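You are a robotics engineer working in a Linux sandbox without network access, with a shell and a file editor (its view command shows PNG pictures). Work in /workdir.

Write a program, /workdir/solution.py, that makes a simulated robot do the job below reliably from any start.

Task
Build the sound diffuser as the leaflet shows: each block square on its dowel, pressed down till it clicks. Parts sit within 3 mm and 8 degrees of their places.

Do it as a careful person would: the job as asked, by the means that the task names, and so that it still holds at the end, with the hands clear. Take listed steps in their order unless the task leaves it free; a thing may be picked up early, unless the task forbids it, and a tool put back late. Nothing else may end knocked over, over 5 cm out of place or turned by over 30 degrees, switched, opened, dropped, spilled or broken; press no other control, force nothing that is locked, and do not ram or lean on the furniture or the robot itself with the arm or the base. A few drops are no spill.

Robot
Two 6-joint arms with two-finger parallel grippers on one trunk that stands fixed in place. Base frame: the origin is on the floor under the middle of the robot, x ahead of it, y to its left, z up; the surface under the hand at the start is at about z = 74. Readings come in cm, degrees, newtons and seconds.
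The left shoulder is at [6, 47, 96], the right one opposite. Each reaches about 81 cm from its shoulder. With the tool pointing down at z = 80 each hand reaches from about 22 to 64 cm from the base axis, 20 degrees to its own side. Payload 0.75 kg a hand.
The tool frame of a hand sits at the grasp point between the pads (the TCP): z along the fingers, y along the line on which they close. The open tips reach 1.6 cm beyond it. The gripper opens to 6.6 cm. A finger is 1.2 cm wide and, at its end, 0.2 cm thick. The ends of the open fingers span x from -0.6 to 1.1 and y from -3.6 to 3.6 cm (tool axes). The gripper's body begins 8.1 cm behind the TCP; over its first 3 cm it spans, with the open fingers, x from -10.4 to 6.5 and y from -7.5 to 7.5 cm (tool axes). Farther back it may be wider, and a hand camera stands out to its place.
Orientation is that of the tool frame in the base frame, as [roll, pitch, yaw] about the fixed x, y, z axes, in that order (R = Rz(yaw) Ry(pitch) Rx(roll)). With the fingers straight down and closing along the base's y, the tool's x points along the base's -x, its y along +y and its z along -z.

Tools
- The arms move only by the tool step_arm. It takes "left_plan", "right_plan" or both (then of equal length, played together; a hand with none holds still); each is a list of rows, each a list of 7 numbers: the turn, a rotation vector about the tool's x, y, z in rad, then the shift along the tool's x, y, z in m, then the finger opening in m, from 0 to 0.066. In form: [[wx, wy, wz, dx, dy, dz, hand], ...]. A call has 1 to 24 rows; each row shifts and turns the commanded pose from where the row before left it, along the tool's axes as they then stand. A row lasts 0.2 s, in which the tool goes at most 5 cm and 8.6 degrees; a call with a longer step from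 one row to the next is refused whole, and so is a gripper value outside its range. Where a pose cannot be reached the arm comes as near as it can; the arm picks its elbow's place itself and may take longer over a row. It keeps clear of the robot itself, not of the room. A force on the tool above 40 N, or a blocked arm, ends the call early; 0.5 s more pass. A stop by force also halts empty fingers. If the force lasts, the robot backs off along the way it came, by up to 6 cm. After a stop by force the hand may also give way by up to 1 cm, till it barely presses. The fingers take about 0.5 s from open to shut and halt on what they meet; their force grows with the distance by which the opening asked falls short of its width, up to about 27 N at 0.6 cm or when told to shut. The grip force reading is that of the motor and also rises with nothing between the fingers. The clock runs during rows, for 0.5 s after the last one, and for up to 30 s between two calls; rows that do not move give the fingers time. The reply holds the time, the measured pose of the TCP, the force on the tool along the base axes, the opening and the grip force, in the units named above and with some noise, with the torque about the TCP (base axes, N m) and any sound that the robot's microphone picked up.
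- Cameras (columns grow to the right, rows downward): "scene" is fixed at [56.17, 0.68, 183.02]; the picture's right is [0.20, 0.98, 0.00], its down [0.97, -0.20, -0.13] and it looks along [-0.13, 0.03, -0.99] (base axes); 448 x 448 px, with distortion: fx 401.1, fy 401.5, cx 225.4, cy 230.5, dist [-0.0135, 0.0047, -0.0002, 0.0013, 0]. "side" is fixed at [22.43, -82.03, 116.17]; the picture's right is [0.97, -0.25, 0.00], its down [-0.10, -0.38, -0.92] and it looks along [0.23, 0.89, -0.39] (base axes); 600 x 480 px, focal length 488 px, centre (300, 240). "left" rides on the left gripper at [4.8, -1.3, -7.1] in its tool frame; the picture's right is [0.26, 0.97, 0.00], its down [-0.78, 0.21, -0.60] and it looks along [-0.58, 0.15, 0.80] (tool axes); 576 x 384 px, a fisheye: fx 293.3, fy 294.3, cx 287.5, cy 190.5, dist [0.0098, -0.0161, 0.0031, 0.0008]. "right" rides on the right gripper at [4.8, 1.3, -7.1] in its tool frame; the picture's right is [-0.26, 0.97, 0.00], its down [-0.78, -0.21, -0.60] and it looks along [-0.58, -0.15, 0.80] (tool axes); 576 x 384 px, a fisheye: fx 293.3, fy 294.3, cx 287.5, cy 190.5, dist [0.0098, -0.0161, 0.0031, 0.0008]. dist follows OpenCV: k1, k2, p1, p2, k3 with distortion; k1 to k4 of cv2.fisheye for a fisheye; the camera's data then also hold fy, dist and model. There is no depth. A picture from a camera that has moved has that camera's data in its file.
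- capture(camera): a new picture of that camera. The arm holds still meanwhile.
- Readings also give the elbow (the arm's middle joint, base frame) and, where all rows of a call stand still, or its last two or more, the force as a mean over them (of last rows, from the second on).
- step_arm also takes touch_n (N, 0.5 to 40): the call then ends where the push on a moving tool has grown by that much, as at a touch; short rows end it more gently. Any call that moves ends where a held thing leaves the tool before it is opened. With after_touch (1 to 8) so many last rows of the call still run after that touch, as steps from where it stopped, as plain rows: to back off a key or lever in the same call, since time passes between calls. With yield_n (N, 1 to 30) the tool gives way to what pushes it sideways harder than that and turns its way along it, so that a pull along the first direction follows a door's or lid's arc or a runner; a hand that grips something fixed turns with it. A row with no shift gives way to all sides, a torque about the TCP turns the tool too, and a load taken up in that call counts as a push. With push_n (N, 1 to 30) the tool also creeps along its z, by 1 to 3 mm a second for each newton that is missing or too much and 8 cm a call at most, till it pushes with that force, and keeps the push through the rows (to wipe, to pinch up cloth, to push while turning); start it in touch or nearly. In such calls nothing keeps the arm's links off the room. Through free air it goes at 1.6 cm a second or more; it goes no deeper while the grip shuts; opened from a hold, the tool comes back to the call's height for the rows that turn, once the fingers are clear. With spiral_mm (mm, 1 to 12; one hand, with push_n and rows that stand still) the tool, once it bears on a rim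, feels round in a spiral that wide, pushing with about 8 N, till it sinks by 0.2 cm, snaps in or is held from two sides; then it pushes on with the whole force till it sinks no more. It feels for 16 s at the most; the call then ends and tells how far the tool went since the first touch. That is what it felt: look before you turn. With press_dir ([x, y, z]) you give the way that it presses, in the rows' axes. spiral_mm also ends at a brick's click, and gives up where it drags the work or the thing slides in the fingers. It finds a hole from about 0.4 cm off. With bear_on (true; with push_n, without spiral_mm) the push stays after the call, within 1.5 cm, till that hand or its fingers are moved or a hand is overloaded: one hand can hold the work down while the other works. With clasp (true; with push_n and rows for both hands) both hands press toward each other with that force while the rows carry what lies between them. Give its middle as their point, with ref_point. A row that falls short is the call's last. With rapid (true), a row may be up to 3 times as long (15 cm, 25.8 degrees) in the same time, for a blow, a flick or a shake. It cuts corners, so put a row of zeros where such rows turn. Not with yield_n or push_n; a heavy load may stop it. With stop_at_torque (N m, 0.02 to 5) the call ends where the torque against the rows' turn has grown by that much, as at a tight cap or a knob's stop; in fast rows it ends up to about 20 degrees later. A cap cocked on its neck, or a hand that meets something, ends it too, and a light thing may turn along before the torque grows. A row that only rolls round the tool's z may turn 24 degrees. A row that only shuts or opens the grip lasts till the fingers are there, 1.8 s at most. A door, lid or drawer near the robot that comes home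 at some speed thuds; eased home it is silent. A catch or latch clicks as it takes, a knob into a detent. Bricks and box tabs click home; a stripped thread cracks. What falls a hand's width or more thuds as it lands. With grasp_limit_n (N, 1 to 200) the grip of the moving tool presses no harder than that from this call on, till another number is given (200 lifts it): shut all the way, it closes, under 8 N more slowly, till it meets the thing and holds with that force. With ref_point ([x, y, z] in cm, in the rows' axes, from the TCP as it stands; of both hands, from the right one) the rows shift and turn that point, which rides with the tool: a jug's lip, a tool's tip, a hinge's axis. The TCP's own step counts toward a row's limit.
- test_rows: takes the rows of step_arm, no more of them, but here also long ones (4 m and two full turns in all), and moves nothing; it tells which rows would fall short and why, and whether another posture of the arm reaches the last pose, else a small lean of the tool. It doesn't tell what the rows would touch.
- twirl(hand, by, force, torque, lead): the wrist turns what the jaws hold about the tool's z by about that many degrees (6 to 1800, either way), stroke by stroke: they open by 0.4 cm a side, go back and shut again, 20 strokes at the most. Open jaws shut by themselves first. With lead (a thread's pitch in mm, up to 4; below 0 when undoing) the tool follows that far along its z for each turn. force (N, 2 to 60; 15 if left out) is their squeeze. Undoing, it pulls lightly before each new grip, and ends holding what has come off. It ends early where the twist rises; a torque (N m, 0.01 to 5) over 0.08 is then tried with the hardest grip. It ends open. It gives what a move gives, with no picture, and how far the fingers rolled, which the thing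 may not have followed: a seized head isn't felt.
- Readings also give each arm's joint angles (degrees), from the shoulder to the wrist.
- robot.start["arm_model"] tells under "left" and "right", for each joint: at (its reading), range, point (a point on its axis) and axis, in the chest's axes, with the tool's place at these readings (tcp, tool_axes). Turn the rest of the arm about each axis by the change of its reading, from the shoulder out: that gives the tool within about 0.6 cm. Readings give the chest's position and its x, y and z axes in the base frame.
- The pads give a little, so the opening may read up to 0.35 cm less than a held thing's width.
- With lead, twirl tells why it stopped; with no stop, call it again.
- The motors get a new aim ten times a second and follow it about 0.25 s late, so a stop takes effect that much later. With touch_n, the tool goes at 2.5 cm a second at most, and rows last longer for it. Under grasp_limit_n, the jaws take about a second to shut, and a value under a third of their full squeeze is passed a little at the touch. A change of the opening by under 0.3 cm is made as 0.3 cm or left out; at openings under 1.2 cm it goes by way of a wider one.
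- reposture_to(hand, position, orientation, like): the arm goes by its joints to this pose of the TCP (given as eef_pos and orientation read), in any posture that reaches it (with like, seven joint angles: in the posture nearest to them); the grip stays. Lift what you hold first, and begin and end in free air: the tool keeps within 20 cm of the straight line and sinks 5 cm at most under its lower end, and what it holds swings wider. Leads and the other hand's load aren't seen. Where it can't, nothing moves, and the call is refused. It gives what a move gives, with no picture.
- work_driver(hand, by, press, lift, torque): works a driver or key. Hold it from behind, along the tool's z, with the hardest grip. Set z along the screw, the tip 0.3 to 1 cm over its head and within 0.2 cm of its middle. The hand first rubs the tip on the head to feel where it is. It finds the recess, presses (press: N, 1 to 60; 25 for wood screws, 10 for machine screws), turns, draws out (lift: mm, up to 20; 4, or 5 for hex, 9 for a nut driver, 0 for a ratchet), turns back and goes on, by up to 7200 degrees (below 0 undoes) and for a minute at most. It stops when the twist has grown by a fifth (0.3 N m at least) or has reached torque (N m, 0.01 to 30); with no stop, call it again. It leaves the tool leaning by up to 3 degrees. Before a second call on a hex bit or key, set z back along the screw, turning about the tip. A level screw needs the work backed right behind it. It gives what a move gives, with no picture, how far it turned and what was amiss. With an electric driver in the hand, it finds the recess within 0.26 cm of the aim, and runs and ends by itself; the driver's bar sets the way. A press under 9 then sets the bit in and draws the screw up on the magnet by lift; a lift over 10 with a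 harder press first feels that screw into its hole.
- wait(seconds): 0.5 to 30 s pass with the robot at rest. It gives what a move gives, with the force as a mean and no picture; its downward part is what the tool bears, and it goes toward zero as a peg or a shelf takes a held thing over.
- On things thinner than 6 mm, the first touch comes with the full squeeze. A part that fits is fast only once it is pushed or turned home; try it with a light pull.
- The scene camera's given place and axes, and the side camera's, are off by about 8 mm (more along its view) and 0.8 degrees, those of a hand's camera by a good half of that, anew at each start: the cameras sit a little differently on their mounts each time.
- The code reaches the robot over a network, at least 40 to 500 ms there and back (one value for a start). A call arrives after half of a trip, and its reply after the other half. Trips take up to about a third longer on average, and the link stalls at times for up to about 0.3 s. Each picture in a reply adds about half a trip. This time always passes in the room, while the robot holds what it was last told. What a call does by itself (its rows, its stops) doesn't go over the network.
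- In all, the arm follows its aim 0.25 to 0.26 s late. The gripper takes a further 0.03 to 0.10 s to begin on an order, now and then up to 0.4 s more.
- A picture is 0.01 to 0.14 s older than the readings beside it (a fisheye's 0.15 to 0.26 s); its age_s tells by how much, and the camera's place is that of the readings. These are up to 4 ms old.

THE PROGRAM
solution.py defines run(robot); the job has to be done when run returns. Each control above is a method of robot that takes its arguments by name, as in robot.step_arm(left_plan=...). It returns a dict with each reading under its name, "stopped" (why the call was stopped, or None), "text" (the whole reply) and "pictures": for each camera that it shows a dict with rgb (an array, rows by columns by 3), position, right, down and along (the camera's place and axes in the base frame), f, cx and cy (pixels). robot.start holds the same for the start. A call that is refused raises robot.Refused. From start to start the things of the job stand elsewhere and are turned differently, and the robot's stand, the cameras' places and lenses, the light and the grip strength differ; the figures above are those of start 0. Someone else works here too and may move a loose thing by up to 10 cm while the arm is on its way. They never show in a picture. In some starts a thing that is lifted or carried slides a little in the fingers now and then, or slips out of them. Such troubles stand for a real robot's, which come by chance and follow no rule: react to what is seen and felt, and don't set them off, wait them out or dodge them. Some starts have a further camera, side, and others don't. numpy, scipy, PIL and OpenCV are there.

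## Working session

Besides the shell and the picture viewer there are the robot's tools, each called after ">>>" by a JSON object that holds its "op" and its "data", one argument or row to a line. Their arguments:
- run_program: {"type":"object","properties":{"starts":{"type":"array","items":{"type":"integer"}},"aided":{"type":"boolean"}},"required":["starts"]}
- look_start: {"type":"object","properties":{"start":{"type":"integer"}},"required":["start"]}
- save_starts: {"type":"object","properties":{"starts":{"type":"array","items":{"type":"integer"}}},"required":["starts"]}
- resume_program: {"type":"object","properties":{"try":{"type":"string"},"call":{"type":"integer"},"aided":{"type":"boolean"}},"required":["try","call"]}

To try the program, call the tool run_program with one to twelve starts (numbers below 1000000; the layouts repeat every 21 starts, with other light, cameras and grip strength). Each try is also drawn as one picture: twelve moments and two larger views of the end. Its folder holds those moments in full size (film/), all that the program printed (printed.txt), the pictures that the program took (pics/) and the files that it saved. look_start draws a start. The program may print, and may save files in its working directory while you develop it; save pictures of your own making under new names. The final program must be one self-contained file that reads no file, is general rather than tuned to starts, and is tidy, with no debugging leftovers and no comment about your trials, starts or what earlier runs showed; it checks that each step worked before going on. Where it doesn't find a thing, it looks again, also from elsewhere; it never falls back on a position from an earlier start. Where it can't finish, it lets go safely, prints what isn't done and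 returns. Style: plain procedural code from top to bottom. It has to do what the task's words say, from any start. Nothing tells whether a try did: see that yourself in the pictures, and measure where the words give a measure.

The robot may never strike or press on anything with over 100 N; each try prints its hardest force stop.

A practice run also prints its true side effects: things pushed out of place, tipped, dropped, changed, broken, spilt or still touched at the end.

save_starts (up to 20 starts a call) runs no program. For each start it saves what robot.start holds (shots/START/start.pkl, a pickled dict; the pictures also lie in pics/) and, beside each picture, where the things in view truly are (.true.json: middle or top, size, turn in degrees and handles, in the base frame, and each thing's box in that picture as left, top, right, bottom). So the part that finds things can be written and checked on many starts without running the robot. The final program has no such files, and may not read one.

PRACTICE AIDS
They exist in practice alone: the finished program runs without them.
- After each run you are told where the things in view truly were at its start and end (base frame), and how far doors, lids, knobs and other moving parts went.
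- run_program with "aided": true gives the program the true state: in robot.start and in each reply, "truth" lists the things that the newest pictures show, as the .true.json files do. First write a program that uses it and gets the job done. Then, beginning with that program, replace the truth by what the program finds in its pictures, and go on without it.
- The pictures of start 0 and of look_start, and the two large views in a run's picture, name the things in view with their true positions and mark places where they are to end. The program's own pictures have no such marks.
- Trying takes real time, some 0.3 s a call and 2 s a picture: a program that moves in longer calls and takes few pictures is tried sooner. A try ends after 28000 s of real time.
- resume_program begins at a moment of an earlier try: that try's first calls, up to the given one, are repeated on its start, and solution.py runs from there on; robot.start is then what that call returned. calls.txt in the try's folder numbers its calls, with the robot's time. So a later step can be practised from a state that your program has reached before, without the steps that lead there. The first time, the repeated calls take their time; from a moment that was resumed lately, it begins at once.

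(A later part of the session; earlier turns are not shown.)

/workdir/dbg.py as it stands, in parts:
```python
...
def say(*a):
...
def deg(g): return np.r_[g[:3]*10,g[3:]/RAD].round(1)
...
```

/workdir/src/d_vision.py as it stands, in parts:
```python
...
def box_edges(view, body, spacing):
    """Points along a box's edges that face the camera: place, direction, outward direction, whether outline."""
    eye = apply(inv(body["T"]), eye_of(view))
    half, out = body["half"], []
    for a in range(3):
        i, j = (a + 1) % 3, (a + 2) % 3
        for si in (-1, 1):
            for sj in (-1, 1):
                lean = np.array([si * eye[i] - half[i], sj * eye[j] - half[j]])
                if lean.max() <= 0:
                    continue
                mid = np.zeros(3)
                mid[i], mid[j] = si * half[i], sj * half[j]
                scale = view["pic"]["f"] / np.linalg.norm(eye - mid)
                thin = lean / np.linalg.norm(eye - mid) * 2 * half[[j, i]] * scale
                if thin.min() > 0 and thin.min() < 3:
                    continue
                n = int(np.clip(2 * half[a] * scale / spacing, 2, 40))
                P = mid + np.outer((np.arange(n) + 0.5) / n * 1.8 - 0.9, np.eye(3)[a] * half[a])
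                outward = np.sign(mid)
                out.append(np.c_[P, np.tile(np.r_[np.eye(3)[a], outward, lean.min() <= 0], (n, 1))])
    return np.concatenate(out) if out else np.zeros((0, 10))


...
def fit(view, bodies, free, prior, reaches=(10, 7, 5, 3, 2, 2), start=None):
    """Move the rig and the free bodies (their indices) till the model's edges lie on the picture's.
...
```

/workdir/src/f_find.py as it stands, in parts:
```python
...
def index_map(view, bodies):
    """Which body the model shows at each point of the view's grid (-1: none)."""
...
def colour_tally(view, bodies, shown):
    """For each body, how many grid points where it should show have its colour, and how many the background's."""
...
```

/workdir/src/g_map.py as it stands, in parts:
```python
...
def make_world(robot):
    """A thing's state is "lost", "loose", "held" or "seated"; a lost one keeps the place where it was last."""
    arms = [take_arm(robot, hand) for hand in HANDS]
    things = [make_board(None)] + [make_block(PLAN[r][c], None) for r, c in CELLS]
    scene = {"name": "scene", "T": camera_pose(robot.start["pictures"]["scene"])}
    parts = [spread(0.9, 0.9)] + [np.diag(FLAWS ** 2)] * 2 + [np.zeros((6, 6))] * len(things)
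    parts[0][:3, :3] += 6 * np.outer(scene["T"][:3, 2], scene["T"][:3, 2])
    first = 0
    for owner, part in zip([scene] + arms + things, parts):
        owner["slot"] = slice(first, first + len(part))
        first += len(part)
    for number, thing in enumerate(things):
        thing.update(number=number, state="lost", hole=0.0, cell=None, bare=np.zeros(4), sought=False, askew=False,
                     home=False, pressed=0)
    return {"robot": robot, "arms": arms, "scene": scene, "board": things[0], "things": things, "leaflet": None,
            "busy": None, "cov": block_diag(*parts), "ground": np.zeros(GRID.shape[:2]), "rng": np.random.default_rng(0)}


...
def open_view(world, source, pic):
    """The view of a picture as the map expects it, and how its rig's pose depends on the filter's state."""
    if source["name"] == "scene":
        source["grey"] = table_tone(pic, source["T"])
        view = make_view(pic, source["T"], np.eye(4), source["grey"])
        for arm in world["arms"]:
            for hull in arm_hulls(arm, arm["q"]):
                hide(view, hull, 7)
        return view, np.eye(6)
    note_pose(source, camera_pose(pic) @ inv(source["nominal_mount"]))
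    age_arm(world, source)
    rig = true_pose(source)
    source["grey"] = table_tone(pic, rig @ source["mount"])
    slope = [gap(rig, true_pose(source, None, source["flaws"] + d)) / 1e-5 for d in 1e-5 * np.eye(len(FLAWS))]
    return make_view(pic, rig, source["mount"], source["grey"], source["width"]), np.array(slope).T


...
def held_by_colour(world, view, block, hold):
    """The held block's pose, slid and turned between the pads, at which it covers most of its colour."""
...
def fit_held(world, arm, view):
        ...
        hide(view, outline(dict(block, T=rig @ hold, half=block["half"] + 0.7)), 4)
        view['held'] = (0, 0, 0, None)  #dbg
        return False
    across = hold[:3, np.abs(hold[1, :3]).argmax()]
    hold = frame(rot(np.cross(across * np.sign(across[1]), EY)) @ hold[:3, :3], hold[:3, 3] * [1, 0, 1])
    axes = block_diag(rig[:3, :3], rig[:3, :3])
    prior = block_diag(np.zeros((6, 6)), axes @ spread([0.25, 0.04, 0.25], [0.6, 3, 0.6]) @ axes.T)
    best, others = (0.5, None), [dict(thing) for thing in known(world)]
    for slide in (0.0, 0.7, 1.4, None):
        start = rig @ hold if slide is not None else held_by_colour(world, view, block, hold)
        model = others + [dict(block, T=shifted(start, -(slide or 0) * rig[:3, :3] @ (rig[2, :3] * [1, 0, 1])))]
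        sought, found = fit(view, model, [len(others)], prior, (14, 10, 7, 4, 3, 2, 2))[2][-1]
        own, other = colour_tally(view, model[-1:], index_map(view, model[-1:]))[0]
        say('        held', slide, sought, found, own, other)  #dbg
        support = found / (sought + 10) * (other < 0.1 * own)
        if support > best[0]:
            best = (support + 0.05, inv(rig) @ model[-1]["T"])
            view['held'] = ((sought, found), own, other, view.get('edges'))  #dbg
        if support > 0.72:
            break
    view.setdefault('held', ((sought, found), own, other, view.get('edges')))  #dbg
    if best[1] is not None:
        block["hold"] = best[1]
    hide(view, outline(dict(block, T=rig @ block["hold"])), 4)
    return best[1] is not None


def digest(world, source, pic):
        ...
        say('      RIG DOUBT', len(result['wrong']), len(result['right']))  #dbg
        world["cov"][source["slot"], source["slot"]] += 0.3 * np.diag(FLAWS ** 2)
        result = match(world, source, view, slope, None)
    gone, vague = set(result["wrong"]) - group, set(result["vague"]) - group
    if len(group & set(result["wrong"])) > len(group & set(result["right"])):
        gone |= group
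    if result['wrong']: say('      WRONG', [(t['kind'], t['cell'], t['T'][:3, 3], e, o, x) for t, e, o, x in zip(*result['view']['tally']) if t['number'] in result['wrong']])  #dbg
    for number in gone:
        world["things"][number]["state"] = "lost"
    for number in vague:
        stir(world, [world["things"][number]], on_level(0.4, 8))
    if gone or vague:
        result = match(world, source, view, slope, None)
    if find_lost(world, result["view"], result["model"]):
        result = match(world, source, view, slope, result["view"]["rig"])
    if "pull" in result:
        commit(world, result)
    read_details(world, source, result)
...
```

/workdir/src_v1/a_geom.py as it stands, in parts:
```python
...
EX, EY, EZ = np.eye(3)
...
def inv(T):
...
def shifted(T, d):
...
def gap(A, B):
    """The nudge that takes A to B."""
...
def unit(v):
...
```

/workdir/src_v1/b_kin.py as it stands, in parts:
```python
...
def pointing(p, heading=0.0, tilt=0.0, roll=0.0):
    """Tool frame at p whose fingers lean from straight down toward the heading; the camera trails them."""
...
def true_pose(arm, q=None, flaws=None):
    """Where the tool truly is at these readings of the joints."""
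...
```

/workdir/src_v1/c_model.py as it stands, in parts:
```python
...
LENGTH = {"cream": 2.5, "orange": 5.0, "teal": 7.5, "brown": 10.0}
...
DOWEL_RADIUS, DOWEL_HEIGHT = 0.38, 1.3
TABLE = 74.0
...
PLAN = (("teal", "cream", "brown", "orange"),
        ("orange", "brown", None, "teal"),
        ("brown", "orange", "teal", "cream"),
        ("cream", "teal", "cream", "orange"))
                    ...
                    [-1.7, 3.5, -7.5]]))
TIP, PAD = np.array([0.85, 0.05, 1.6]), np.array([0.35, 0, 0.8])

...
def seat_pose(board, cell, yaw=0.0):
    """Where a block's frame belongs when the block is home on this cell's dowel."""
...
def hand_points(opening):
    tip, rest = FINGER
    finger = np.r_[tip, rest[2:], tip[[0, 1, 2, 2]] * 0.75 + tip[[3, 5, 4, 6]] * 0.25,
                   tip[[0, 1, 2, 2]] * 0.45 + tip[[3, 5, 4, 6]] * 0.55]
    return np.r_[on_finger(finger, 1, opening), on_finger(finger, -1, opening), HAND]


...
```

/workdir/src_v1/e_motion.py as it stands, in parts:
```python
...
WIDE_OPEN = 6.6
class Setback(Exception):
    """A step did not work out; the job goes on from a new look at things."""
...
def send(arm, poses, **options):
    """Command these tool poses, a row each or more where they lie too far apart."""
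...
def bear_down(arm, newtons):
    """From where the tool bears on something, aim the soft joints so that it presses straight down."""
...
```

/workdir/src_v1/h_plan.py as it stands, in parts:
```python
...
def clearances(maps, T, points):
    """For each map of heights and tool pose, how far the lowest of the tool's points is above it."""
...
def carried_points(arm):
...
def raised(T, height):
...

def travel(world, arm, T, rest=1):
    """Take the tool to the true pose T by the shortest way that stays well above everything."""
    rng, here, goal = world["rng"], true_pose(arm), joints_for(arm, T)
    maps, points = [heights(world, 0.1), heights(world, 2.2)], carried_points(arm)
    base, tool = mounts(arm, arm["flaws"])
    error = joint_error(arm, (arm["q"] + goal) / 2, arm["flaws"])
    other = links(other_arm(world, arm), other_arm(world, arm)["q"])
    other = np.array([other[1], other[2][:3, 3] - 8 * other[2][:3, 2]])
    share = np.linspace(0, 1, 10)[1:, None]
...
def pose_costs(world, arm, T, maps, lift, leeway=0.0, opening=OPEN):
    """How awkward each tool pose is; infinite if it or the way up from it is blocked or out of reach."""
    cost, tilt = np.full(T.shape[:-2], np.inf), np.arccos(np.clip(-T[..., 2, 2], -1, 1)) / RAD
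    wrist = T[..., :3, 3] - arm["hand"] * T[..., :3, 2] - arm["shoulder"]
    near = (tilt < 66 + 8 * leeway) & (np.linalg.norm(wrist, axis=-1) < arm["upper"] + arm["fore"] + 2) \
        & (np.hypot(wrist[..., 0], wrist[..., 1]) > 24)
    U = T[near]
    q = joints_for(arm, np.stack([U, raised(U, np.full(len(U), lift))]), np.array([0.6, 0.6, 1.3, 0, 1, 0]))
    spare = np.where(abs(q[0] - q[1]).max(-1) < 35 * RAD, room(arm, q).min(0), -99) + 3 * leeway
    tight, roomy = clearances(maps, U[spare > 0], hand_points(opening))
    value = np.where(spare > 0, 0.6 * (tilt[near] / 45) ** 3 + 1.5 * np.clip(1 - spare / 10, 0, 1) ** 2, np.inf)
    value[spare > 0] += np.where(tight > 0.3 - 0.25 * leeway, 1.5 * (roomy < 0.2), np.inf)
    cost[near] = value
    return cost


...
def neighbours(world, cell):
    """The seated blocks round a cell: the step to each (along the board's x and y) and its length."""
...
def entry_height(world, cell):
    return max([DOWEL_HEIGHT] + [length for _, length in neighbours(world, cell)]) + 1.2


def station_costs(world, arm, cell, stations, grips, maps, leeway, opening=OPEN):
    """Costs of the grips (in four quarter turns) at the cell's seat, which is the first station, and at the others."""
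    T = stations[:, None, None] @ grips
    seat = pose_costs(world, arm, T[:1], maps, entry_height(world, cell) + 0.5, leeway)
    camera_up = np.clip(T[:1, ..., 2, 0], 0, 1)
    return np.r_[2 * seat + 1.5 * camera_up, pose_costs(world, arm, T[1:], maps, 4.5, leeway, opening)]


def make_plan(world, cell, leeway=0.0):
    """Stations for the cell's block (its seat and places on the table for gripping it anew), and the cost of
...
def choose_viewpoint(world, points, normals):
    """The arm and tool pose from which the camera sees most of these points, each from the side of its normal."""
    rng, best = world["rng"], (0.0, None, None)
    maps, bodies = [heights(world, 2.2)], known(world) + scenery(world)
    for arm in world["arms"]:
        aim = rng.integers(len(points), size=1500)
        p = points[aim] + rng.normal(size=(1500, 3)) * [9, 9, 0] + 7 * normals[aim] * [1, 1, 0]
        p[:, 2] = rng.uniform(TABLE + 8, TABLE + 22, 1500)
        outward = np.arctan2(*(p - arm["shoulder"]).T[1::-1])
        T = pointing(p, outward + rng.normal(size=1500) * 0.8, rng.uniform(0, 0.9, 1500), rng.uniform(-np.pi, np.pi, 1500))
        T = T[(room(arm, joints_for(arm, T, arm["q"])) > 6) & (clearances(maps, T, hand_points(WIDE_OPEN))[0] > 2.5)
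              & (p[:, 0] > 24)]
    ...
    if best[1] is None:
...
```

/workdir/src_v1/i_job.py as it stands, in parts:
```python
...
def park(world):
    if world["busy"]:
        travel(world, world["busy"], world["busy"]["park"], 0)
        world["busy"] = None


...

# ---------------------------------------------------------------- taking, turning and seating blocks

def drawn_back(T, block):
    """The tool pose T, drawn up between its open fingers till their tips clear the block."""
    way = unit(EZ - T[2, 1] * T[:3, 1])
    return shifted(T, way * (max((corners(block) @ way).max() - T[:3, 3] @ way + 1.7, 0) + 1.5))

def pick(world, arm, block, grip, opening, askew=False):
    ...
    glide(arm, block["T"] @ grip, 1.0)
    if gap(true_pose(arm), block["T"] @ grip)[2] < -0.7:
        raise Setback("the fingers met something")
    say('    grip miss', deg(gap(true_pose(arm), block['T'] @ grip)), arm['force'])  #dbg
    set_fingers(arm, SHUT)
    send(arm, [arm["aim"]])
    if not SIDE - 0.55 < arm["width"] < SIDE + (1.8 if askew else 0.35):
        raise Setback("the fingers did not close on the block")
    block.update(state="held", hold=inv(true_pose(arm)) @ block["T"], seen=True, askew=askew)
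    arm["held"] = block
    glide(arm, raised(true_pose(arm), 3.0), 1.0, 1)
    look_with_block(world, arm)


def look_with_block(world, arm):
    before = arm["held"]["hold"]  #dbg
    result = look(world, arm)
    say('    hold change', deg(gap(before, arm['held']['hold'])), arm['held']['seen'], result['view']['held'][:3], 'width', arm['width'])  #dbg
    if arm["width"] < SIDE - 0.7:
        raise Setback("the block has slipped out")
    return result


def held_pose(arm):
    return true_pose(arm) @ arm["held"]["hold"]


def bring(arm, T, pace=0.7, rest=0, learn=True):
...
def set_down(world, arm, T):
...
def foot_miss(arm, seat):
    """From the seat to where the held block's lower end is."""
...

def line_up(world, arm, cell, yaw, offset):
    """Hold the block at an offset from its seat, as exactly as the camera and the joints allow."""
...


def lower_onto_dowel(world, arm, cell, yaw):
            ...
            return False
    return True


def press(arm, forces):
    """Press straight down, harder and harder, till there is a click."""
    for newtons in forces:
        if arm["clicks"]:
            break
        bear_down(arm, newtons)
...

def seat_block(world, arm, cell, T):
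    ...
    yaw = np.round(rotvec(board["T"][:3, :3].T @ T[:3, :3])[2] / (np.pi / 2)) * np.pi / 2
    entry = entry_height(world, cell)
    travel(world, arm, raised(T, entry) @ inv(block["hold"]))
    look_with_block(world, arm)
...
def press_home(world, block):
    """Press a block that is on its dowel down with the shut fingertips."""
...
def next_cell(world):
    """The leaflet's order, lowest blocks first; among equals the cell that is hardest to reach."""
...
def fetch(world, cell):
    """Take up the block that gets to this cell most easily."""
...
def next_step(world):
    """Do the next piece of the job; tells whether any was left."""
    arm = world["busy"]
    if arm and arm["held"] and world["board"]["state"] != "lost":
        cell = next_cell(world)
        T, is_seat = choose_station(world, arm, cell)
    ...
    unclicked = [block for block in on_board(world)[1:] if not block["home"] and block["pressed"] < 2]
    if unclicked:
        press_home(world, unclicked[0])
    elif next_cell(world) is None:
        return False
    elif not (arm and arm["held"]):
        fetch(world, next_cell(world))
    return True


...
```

```bash
cd /workdir && cp -r src src_v2 && python3 - <<'EOF'
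import re
def sub(path, old, new, count=1):
    s=open(path).read()
    assert s.count(old)>=1, (path, old[:60])
    assert count!=1 or s.count(old)==1, (path, 'many', old[:60])
    open(path,'w').write(s.replace(old,new))

# C: box edges by projected length
sub('src/d_vision.py','''                n = int(np.clip(2 * half[a] * scale / spacing, 2, 40))
''','''                length = 2 * half[a] * scale * np.sqrt(1 - unit(eye - mid)[a] ** 2)
                n = int(np.clip(length / spacing, 2, 40))
''')
sub('src/g_map.py','''    for slide in (0.0, 0.7, 1.4, None):
        start = rig @ hold if slide is not None else held_by_colour(world, view, block, hold)
        model = others + [dict(block, T=shifted(start, -(slide or 0) * rig[:3, :3] @ (rig[2, :3] * [1, 0, 1])))]
        sought, found = fit(view, model, [len(others)], prior, (14, 10, 7, 4, 3, 2, 2))[2][-1]
        own, other = colour_tally(view, model[-1:], index_map(view, model[-1:]))[0]
        say('        held', slide, sought, found, own, other)  #dbg
        support = found / (sought + 10) * (other < 0.1 * own)
        if support > best[0]:
            best = (support + 0.05, inv(rig) @ model[-1]["T"])
            view['held'] = ((sought, found), own, other, view.get('edges'))  #dbg
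        if support > 0.72:
            break
''','''    for slide, skipped in ((0.0, 3), (0.0, 0), (0.7, 0), (1.4, 0), (None, 0)):
        start = rig @ hold if slide is not None else held_by_colour(world, view, block, hold)
        model = others + [dict(block, T=shifted(start, -(slide or 0) * rig[:3, :3] @ (rig[2, :3] * [1, 0, 1])))]
        sought, found = fit(view, model, [len(others)], prior, (14, 10, 7, 4, 3, 2, 2)[skipped:])[2][-1]
        own, other = colour_tally(view, model, index_map(view, model))[-1]
        say('        held', slide, skipped, sought, found, own, other)  #dbg
        support = found / (sought + 10) - 0.3 * min(other / (own + 1), 1)
        if support > best[0]:
            best = (support + 0.03, inv(rig) @ model[-1]["T"])
            view['held'] = ((sought, found), own, other, view.get('edges'))  #dbg
        if support > 0.78:
            break
''')

# B: blind grips
sub('src/h_plan.py','''    camera_up = np.clip(T[:1, ..., 2, 0], 0, 1)
    return np.r_[2 * seat + 1.5 * camera_up, pose_costs(world, arm, T[1:], maps, 4.5, leeway, opening)]
''','''    camera_up = np.clip(T[:1, ..., 2, 0], 0, 1)
    beside = np.abs((grips @ arm["mount"])[..., :2, 3]).max(-1)
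    sees_no_side = (LENGTH[PLAN[cell[0]][cell[1]]] - 2.5) * np.clip((3.6 - beside) / 0.8, 0, 1)
    return np.r_[2 * seat + 1.5 * camera_up + sees_no_side, pose_costs(world, arm, T[1:], maps, 4.5, leeway, opening)]
''')

# E: failed poses, finger's back
sub('src/h_plan.py','''    cost[near] = value
    return cost
''','''    for F in world["failed"]:
        value += 3 * (np.linalg.norm(U[:, :3, 3] - F[:3, 3], axis=1) < 2) * ((U * F)[:, :3, :3].sum((1, 2)) > 2.93)
    cost[near] = value
    return cost
''')
sub('src/c_model.py','''    finger = np.r_[tip, rest[2:], tip[[0, 1, 2, 2]] * 0.75 + tip[[3, 5, 4, 6]] * 0.25,
''','''    finger = np.r_[tip, rest[2:], KNUCKLE, tip[[0, 1, 2, 2]] * 0.75 + tip[[3, 5, 4, 6]] * 0.25,
''')
sub('src/c_model.py','''TIP, PAD =''','''KNUCKLE = np.array([[-2.1, 0.6, -3.2], [-2.1, 2.5, -3.2], [-2.3, 0.6, -5.0], [-2.3, 2.7, -5.0]])
TIP, PAD =''')
sub('src/g_map.py','''"busy": None, "cov"''','''"busy": None, "failed": [], "cov"''')

# D: holder
sub('src/h_plan.py','''    for arm in world["arms"]:
        aim = rng.integers''','''    for arm in [holder(world)] if holder(world) else world["arms"]:
        aim = rng.integers''')
sub('src/h_plan.py','''(clearances(maps, T, hand_points(WIDE_OPEN))[0] > 2.5)''','''(clearances(maps, T, carried_points(arm))[0] > 2.5)''')
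sub('src/h_plan.py','''def travel(world''','''def holder(world):
    return next((arm for arm in world["arms"] if arm["held"]), None)


def travel(world''')
sub('src/i_job.py','''    if world["busy"]:
        travel(world, world["busy"], world["busy"]["park"], 0)
        world["busy"] = None
''','''    """Take the busy arm out of the way; with a block in its hand it stays over the table."""
    arm = world["busy"]
    if arm and arm["held"]:
        travel(world, arm, pointing([33, 34 * np.sign(arm["shoulder"][1]), TABLE + 22]), 0)
    elif arm:
        travel(world, arm, arm["park"], 0)
        world["busy"] = None
''')

# A: descent
s=open('src/i_job.py').read()
a=s.index('def line_up(');b=s.index('def press(arm')
s=s[:a]+'''def sink(arm, seat, aside, height):
    """Lower the held block's foot to this height over its seat in small steps; tells whether nothing held it up."""
    start, droops = foot_miss(arm, seat)[2], [arm["droop"]]
    for z in np.linspace(start, height, int(abs(start - height) / 0.32) + 2)[1:]:
        droops.append(arm["droop"])
        bring(arm, shifted(seat, aside + z * EZ))
        if foot_miss(arm, seat)[2] > z + 0.42:
            arm["droop"] = droops[-2]
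            return False
    return True


def look_at_seat(world, arm, cell):
    before = seat_pose(world["board"], cell)
    look_with_block(world, arm)
    if world["board"]["state"] == "lost" or np.linalg.norm(gap(before, seat_pose(world["board"], cell))[:3]) > 2:
        raise Setback("the board has moved")


def line_up(world, arm, cell, yaw, aside, level):
    """Hold the block just over a level, at an offset from its seat, as exactly as the camera and the joints allow."""
    for looks in range(3):
        seat = seat_pose(world["board"], cell, yaw)
        if looks or foot_miss(arm, seat)[2] > level + 2:
            bring(arm, shifted(seat, aside + EZ * (level + (1.1 if level == DOWEL_HEIGHT else 1.5))), 0.7, 1)
        if foot_miss(arm, seat)[2] > level + 0.8:
            sink(arm, seat, aside, level + 0.65)
        read = foot_miss(arm, seat) - aside  #dbg
        look_at_seat(world, arm, cell)
        miss = foot_miss(arm, seat_pose(world["board"], cell, yaw)) - aside
        say('    line up', level, aside * 10, 'read', read * 10, 'seen', miss * 10, 'turn', deg(gap(held_pose(arm), seat))[3:], arm['force'])  #dbg
        if arm["held"]["seen"] and np.linalg.norm(miss[:2]) < 0.16 + 0.04 * looks:
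            return
    if not arm["held"]["seen"]:
        raise Setback("the held block cannot be made out")


def lower_onto_dowel(world, arm, cell, yaw):
    """Take the block down past each neighbour's top and onto the dowel; tells whether it went."""
    round_it = neighbours(world, cell)
    stalls = {level: 0 for level in [DOWEL_HEIGHT] + [length for _, length in round_it]}
    for _ in range(16):
        ahead = [level for level in stalls if level < foot_miss(arm, seat_pose(world["board"], cell, yaw))[2] + 0.25]
        if not ahead or stalls[max(ahead)] == len(NUDGES):
            return not ahead
        level = max(ahead)
        away = sum((np.r_[step, 0] * (0.14 if length == level else 0.07) / np.abs(step).sum() ** 2
                    for step, length in round_it if length >= level > DOWEL_HEIGHT), np.zeros(3))
        across = true_pose(arm)[:3, 1] * [1, 1, 0]
        aside = -world["board"]["T"][:3, :3] @ away.clip(-0.15, 0.15) + NUDGES[stalls[level]] @ [np.cross(EZ, across), across]
        line_up(world, arm, cell, yaw, aside, level)
        seat = seat_pose(world["board"], cell, yaw)
        passed = sink(arm, seat, aside, level - 0.7)
        say('    level', level, 'foot', foot_miss(arm, seat) * 10, arm['force'], passed, stalls[level])  #dbg
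        for newtons in (6, 9) if level == DOWEL_HEIGHT and not passed else ():
            if foot_miss(arm, seat)[2] > level - 0.35:
                bear_down(arm, newtons)
                say('    coax', newtons, foot_miss(arm, seat) * 10, arm['force'])  #dbg
        if foot_miss(arm, seat)[2] > level - 0.35:
            stalls[level] += 1
            bring(arm, shifted(seat, foot_miss(arm, seat) + 1.0 * EZ), 0.7, 1, False)
    return False


'''+s[b:]
s=s.replace('''# ---------------------------------------------------------------- taking, turning and seating blocks
''','''# ---------------------------------------------------------------- taking, turning and seating blocks

# Offsets for further tries where a block stays on top of something: along and across the pads.
NUDGES = 0.13 * np.array([[0, 0], [0, 0], [1, 0], [-1, 0], [0, 1], [0, -1]])

''')
open('src/i_job.py','w').write(s)
sub('src/i_job.py','''    look_with_block(world, arm)
    if board["state"] == "lost" or np.linalg.norm(seat_pose(board, cell)[:3, 3] - T[:3, 3]) > 2:
        raise Setback("the board has moved")
    bring(arm, raised(seat_pose(board, cell, yaw), entry - 0.5), 0.7, 1)
    arm["clicks"] = 0
    if not lower_onto_dowel(world, arm, cell, yaw):
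        raise Setback("the block does not go onto its dowel")
    bring(arm, raised(seat_pose(board, cell, yaw), -0.1), 0.4, 0, False)
    press(arm, (8, 14, 20))
    if not arm["clicks"]:
        send(arm, [arm["aim"]])
        look_with_block(world, arm)
        say('    no click', foot_miss(arm, seat_pose(board, cell, yaw)) * 10)  #dbg
        if foot_miss(arm, seat_pose(board, cell, yaw))[2] > 0.9:
            raise Setback("the block does not go onto its dowel")
''','''    look_at_seat(world, arm, cell)
    bring(arm, raised(seat_pose(board, cell, yaw), entry), 0.7, 1)
    arm["clicks"] = 0
    went_on = lower_onto_dowel(world, arm, cell, yaw)
    if went_on:
        bring(arm, raised(seat_pose(board, cell, yaw), -0.1), 0.4, 0, False)
        press(arm, (8, 14, 20))
    if went_on and not arm["clicks"]:
        send(arm, [arm["aim"]])
        look_at_seat(world, arm, cell)
        went_on = foot_miss(arm, seat_pose(board, cell, yaw))[2] < 0.9
        say('    no click', foot_miss(arm, seat_pose(board, cell, yaw)) * 10)  #dbg
    if not went_on:
        world["failed"].append(T @ inv(block["hold"]))
        raise Setback("the block does not go onto its dowel")
''')
sub('src/i_job.py','''    entry = entry_height(world, cell)
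    travel''','''    entry = entry_height(world, cell)
    travel''')
sub('src/h_plan.py','''for _, length in neighbours(world, cell)]) + 1.2''','''for _, length in neighbours(world, cell)]) + 1.4''')
sub('src/h_plan.py','''entry_height(world, cell) + 0.5, leeway)''','''entry_height(world, cell) + 0.3, leeway)''')
sub('src/i_job.py','''    if gap(true_pose(arm), block["T"] @ grip)[2] < -0.7:
        raise Setback("the fingers met something")
''','''    if gap(true_pose(arm), block["T"] @ grip)[2] < -0.7:
        world["failed"].append(block["T"] @ grip)
        raise Setback("the fingers met something")
''')
sub('src/i_job.py','''        raise Setback("the fingers did not close on the block")
''','''        world["failed"].append(block["T"] @ grip)
        raise Setback("the fingers did not close on the block")
''')
sub('src/i_job.py','''    arm = world["busy"]
    if arm and arm["held"] and world["board"]["state"] != "lost":
''','''    arm = holder(world)
    if arm and world["board"]["state"] != "lost":
''')
sub('src/i_job.py','''    if unclicked:
        press_home(world, unclicked[0])
    elif next_cell(world) is None:
        return False
    elif not (arm and arm["held"]):
        fetch(world, next_cell(world))
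    return True
''','''    if arm:
        return True
    if unclicked:
        press_home(world, unclicked[0])
    elif next_cell(world):
        fetch(world, next_cell(world))
    return bool(unclicked or next_cell(world))
''')
sub('src/i_job.py','''    arm = world["busy"]
    if arm and arm["held"]:
        set_down(world, arm, choose_station''','''    arm = holder(world)
    if arm:
        set_down(world, arm, choose_station''')
sub('src/g_map.py','''        world["things"][number]["state"] = "lost"
''','''        world["things"][number].update(state="lost", sought=False)
''')
EOF
python3 build.py && timeout 550 python3 t23.py 0 1 2 3 4 5 6 7 8 9 10 > v/t23a.txt 2>&1 & cd /workdir; sleep 1; timeout 550 python3 t23.py 11 12 13 14 15 16 17 18 19 20 > v/t23b.txt 2>&1; wait; cat v/t23a.txt v/t23b.txt | cut -c1-230
```

```text
0 leaflet [66.48  1.93] steps 24 6s  c24 c12 c12 . c24 o45 . o45 o55 . o45 t45 . t45 .! t45 <haul [61.1 10.5] 3.3 cant 18> .! t45 . b45 . b45 . b45
1 leaflet [64.79 -3.23] steps 24 6s  c12 c0 c0 c0 . o45 . o45 . o45 . o35 t55 . t45 . t55 . t45 b55 . b35 . b45
2 leaflet [66.26  6.25] steps 22 5s  c24 c24 c24 . c0 o45 . o45 . o45 . o45 t65 t65 t45 . t45 . b45 b65 . b55
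3 leaflet [66.05 -1.68] steps 21 5s  c24 c12 c24 c35 o65 . o45 o65 . o65 . t12 t55 . t45 .! t45 b55 b45 <haul [70.3 27.2] 5.4 cant -18> .! b45
4 leaflet [67.13  5.9 ] steps 20 5s  c24 c24 c24 . c0 o45 o55 . o0 . o45 t24 t45 t55 . t45 b55 b65 . b45
5 leaflet [62.55 -1.99] steps 26 8s  c45 c12 c0 . . . c45 o45 . o24 o45 . o12 . t45 t45 . t45 <haul [66.1 30.2] 1.0 cant 9> .! . t12 . b45 b55 . b24
6 leaflet [65.36  6.6 ] steps 24 7s  c24 c24 c24 . c0 o45 . o45 . o45 . o45 t55 . t45 . t45 . t45 b45 . b45 . b45
7 leaflet [65.15  5.94] steps 20 7s  c24 c24 c24 c24 o55 o55 . o45 . o45 t55 . t12 t65 t65 b55 . b45 . b45
8 leaflet [67.43  6.67] steps 19 7s  c24 c24 c0 . c0 o45 . o45 o65 <haul [ 73.8 -19.5] 3.0 cant 0> .! o55 t45 t45 t55 t55 b45 b45 . b55
9 leaflet [66.16 -2.03] steps 20 6s  c45 c0 c0 .! c0 o55 . o45 o65 . o55 t45 t55 t65 . t12 b45 b45 . b45
10 leaflet [64.89 12.98] steps 25 7s  c12 c12 c0 .! c12 o55 . o45 .! o45 <haul [60.8 13.9] 3.8 cant -9> .! o45 . t0 t55 . t45 . t45 . b0 . b45 . b45
11 leaflet [66.29  7.11] steps 20 5s  c24 c24 c0 . c0 o55 o65 . o45 . o45 t45 t65 t55 . t45 b55 b45 . b45
12 leaflet [63.82 -6.21] steps 23 6s  c45 c0 c0 c0 o45 . o45 . o45 . o55 t65 t65 . t45 . . t12 b55 . b45 . b45
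13 leaflet [62.63 -8.12] steps 20 5s  c35 c12 c0 c0 o35 o55 . o45 . o45 t55 t65 . t0 . . t12 b45 b45 b55
14 leaflet [66.62 -4.57] steps 19 5s  c24 c0 c0 c35 o45 o65 . o45 . o45 t45 t45 t45 .! t12 b45 b55 <haul [72.9 29.4] 4.2 cant -18> .! b45
15 leaflet [68.34  7.67] steps 20 6s  c12 c12 c12 c35 o55 o45 . o0 . o45 t45 t55 . t45 .! t45 b24 b12 <haul [ 67.7 -18.8] 2.8 cant -9> .! b45
16 leaflet [60.88  0.71] steps 16 4s  c24 c0 c0 c24 o45 o55 o55 o55 t65 t45 . t45 t65 b45 b45 b55
17 leaflet [62.97 -5.22] steps 20 7s  c35 c12 c12 c0 . o45 o55 o55 . o45 t65 t55 . t45 . t45 b45 b45 <haul [66.6 29.4] 1.7 cant 9> .! b45
18 leaflet [63.37  4.66] steps 21 7s  c12 c35 c35 c!24 . o45 o45 . o0 . o45 t45 t45 t65 . t45 b45 . b45 <haul [55.8 47.9] 2.1 cant 9> .! b45
19 leaflet [65.55 13.6 ] steps 22 8s  c12 c0 c24 . c0 . o24 . o0 . o45 <haul [71.3 41.9] 2.8 cant 18> .! o45 t65 t65 t65 . t45 b45 b55 . b0
20 leaflet [65.08 -3.63] steps 22 7s  c45 c0 c0 c0 o45 . o45 . o45 <haul [65.  22.5] 2.5 cant -18> .! o45 t65 t45 . t45 <haul [ 69.5 -31.4] 2.7 cant -18> .! . t12 . b45 b45 b55
```

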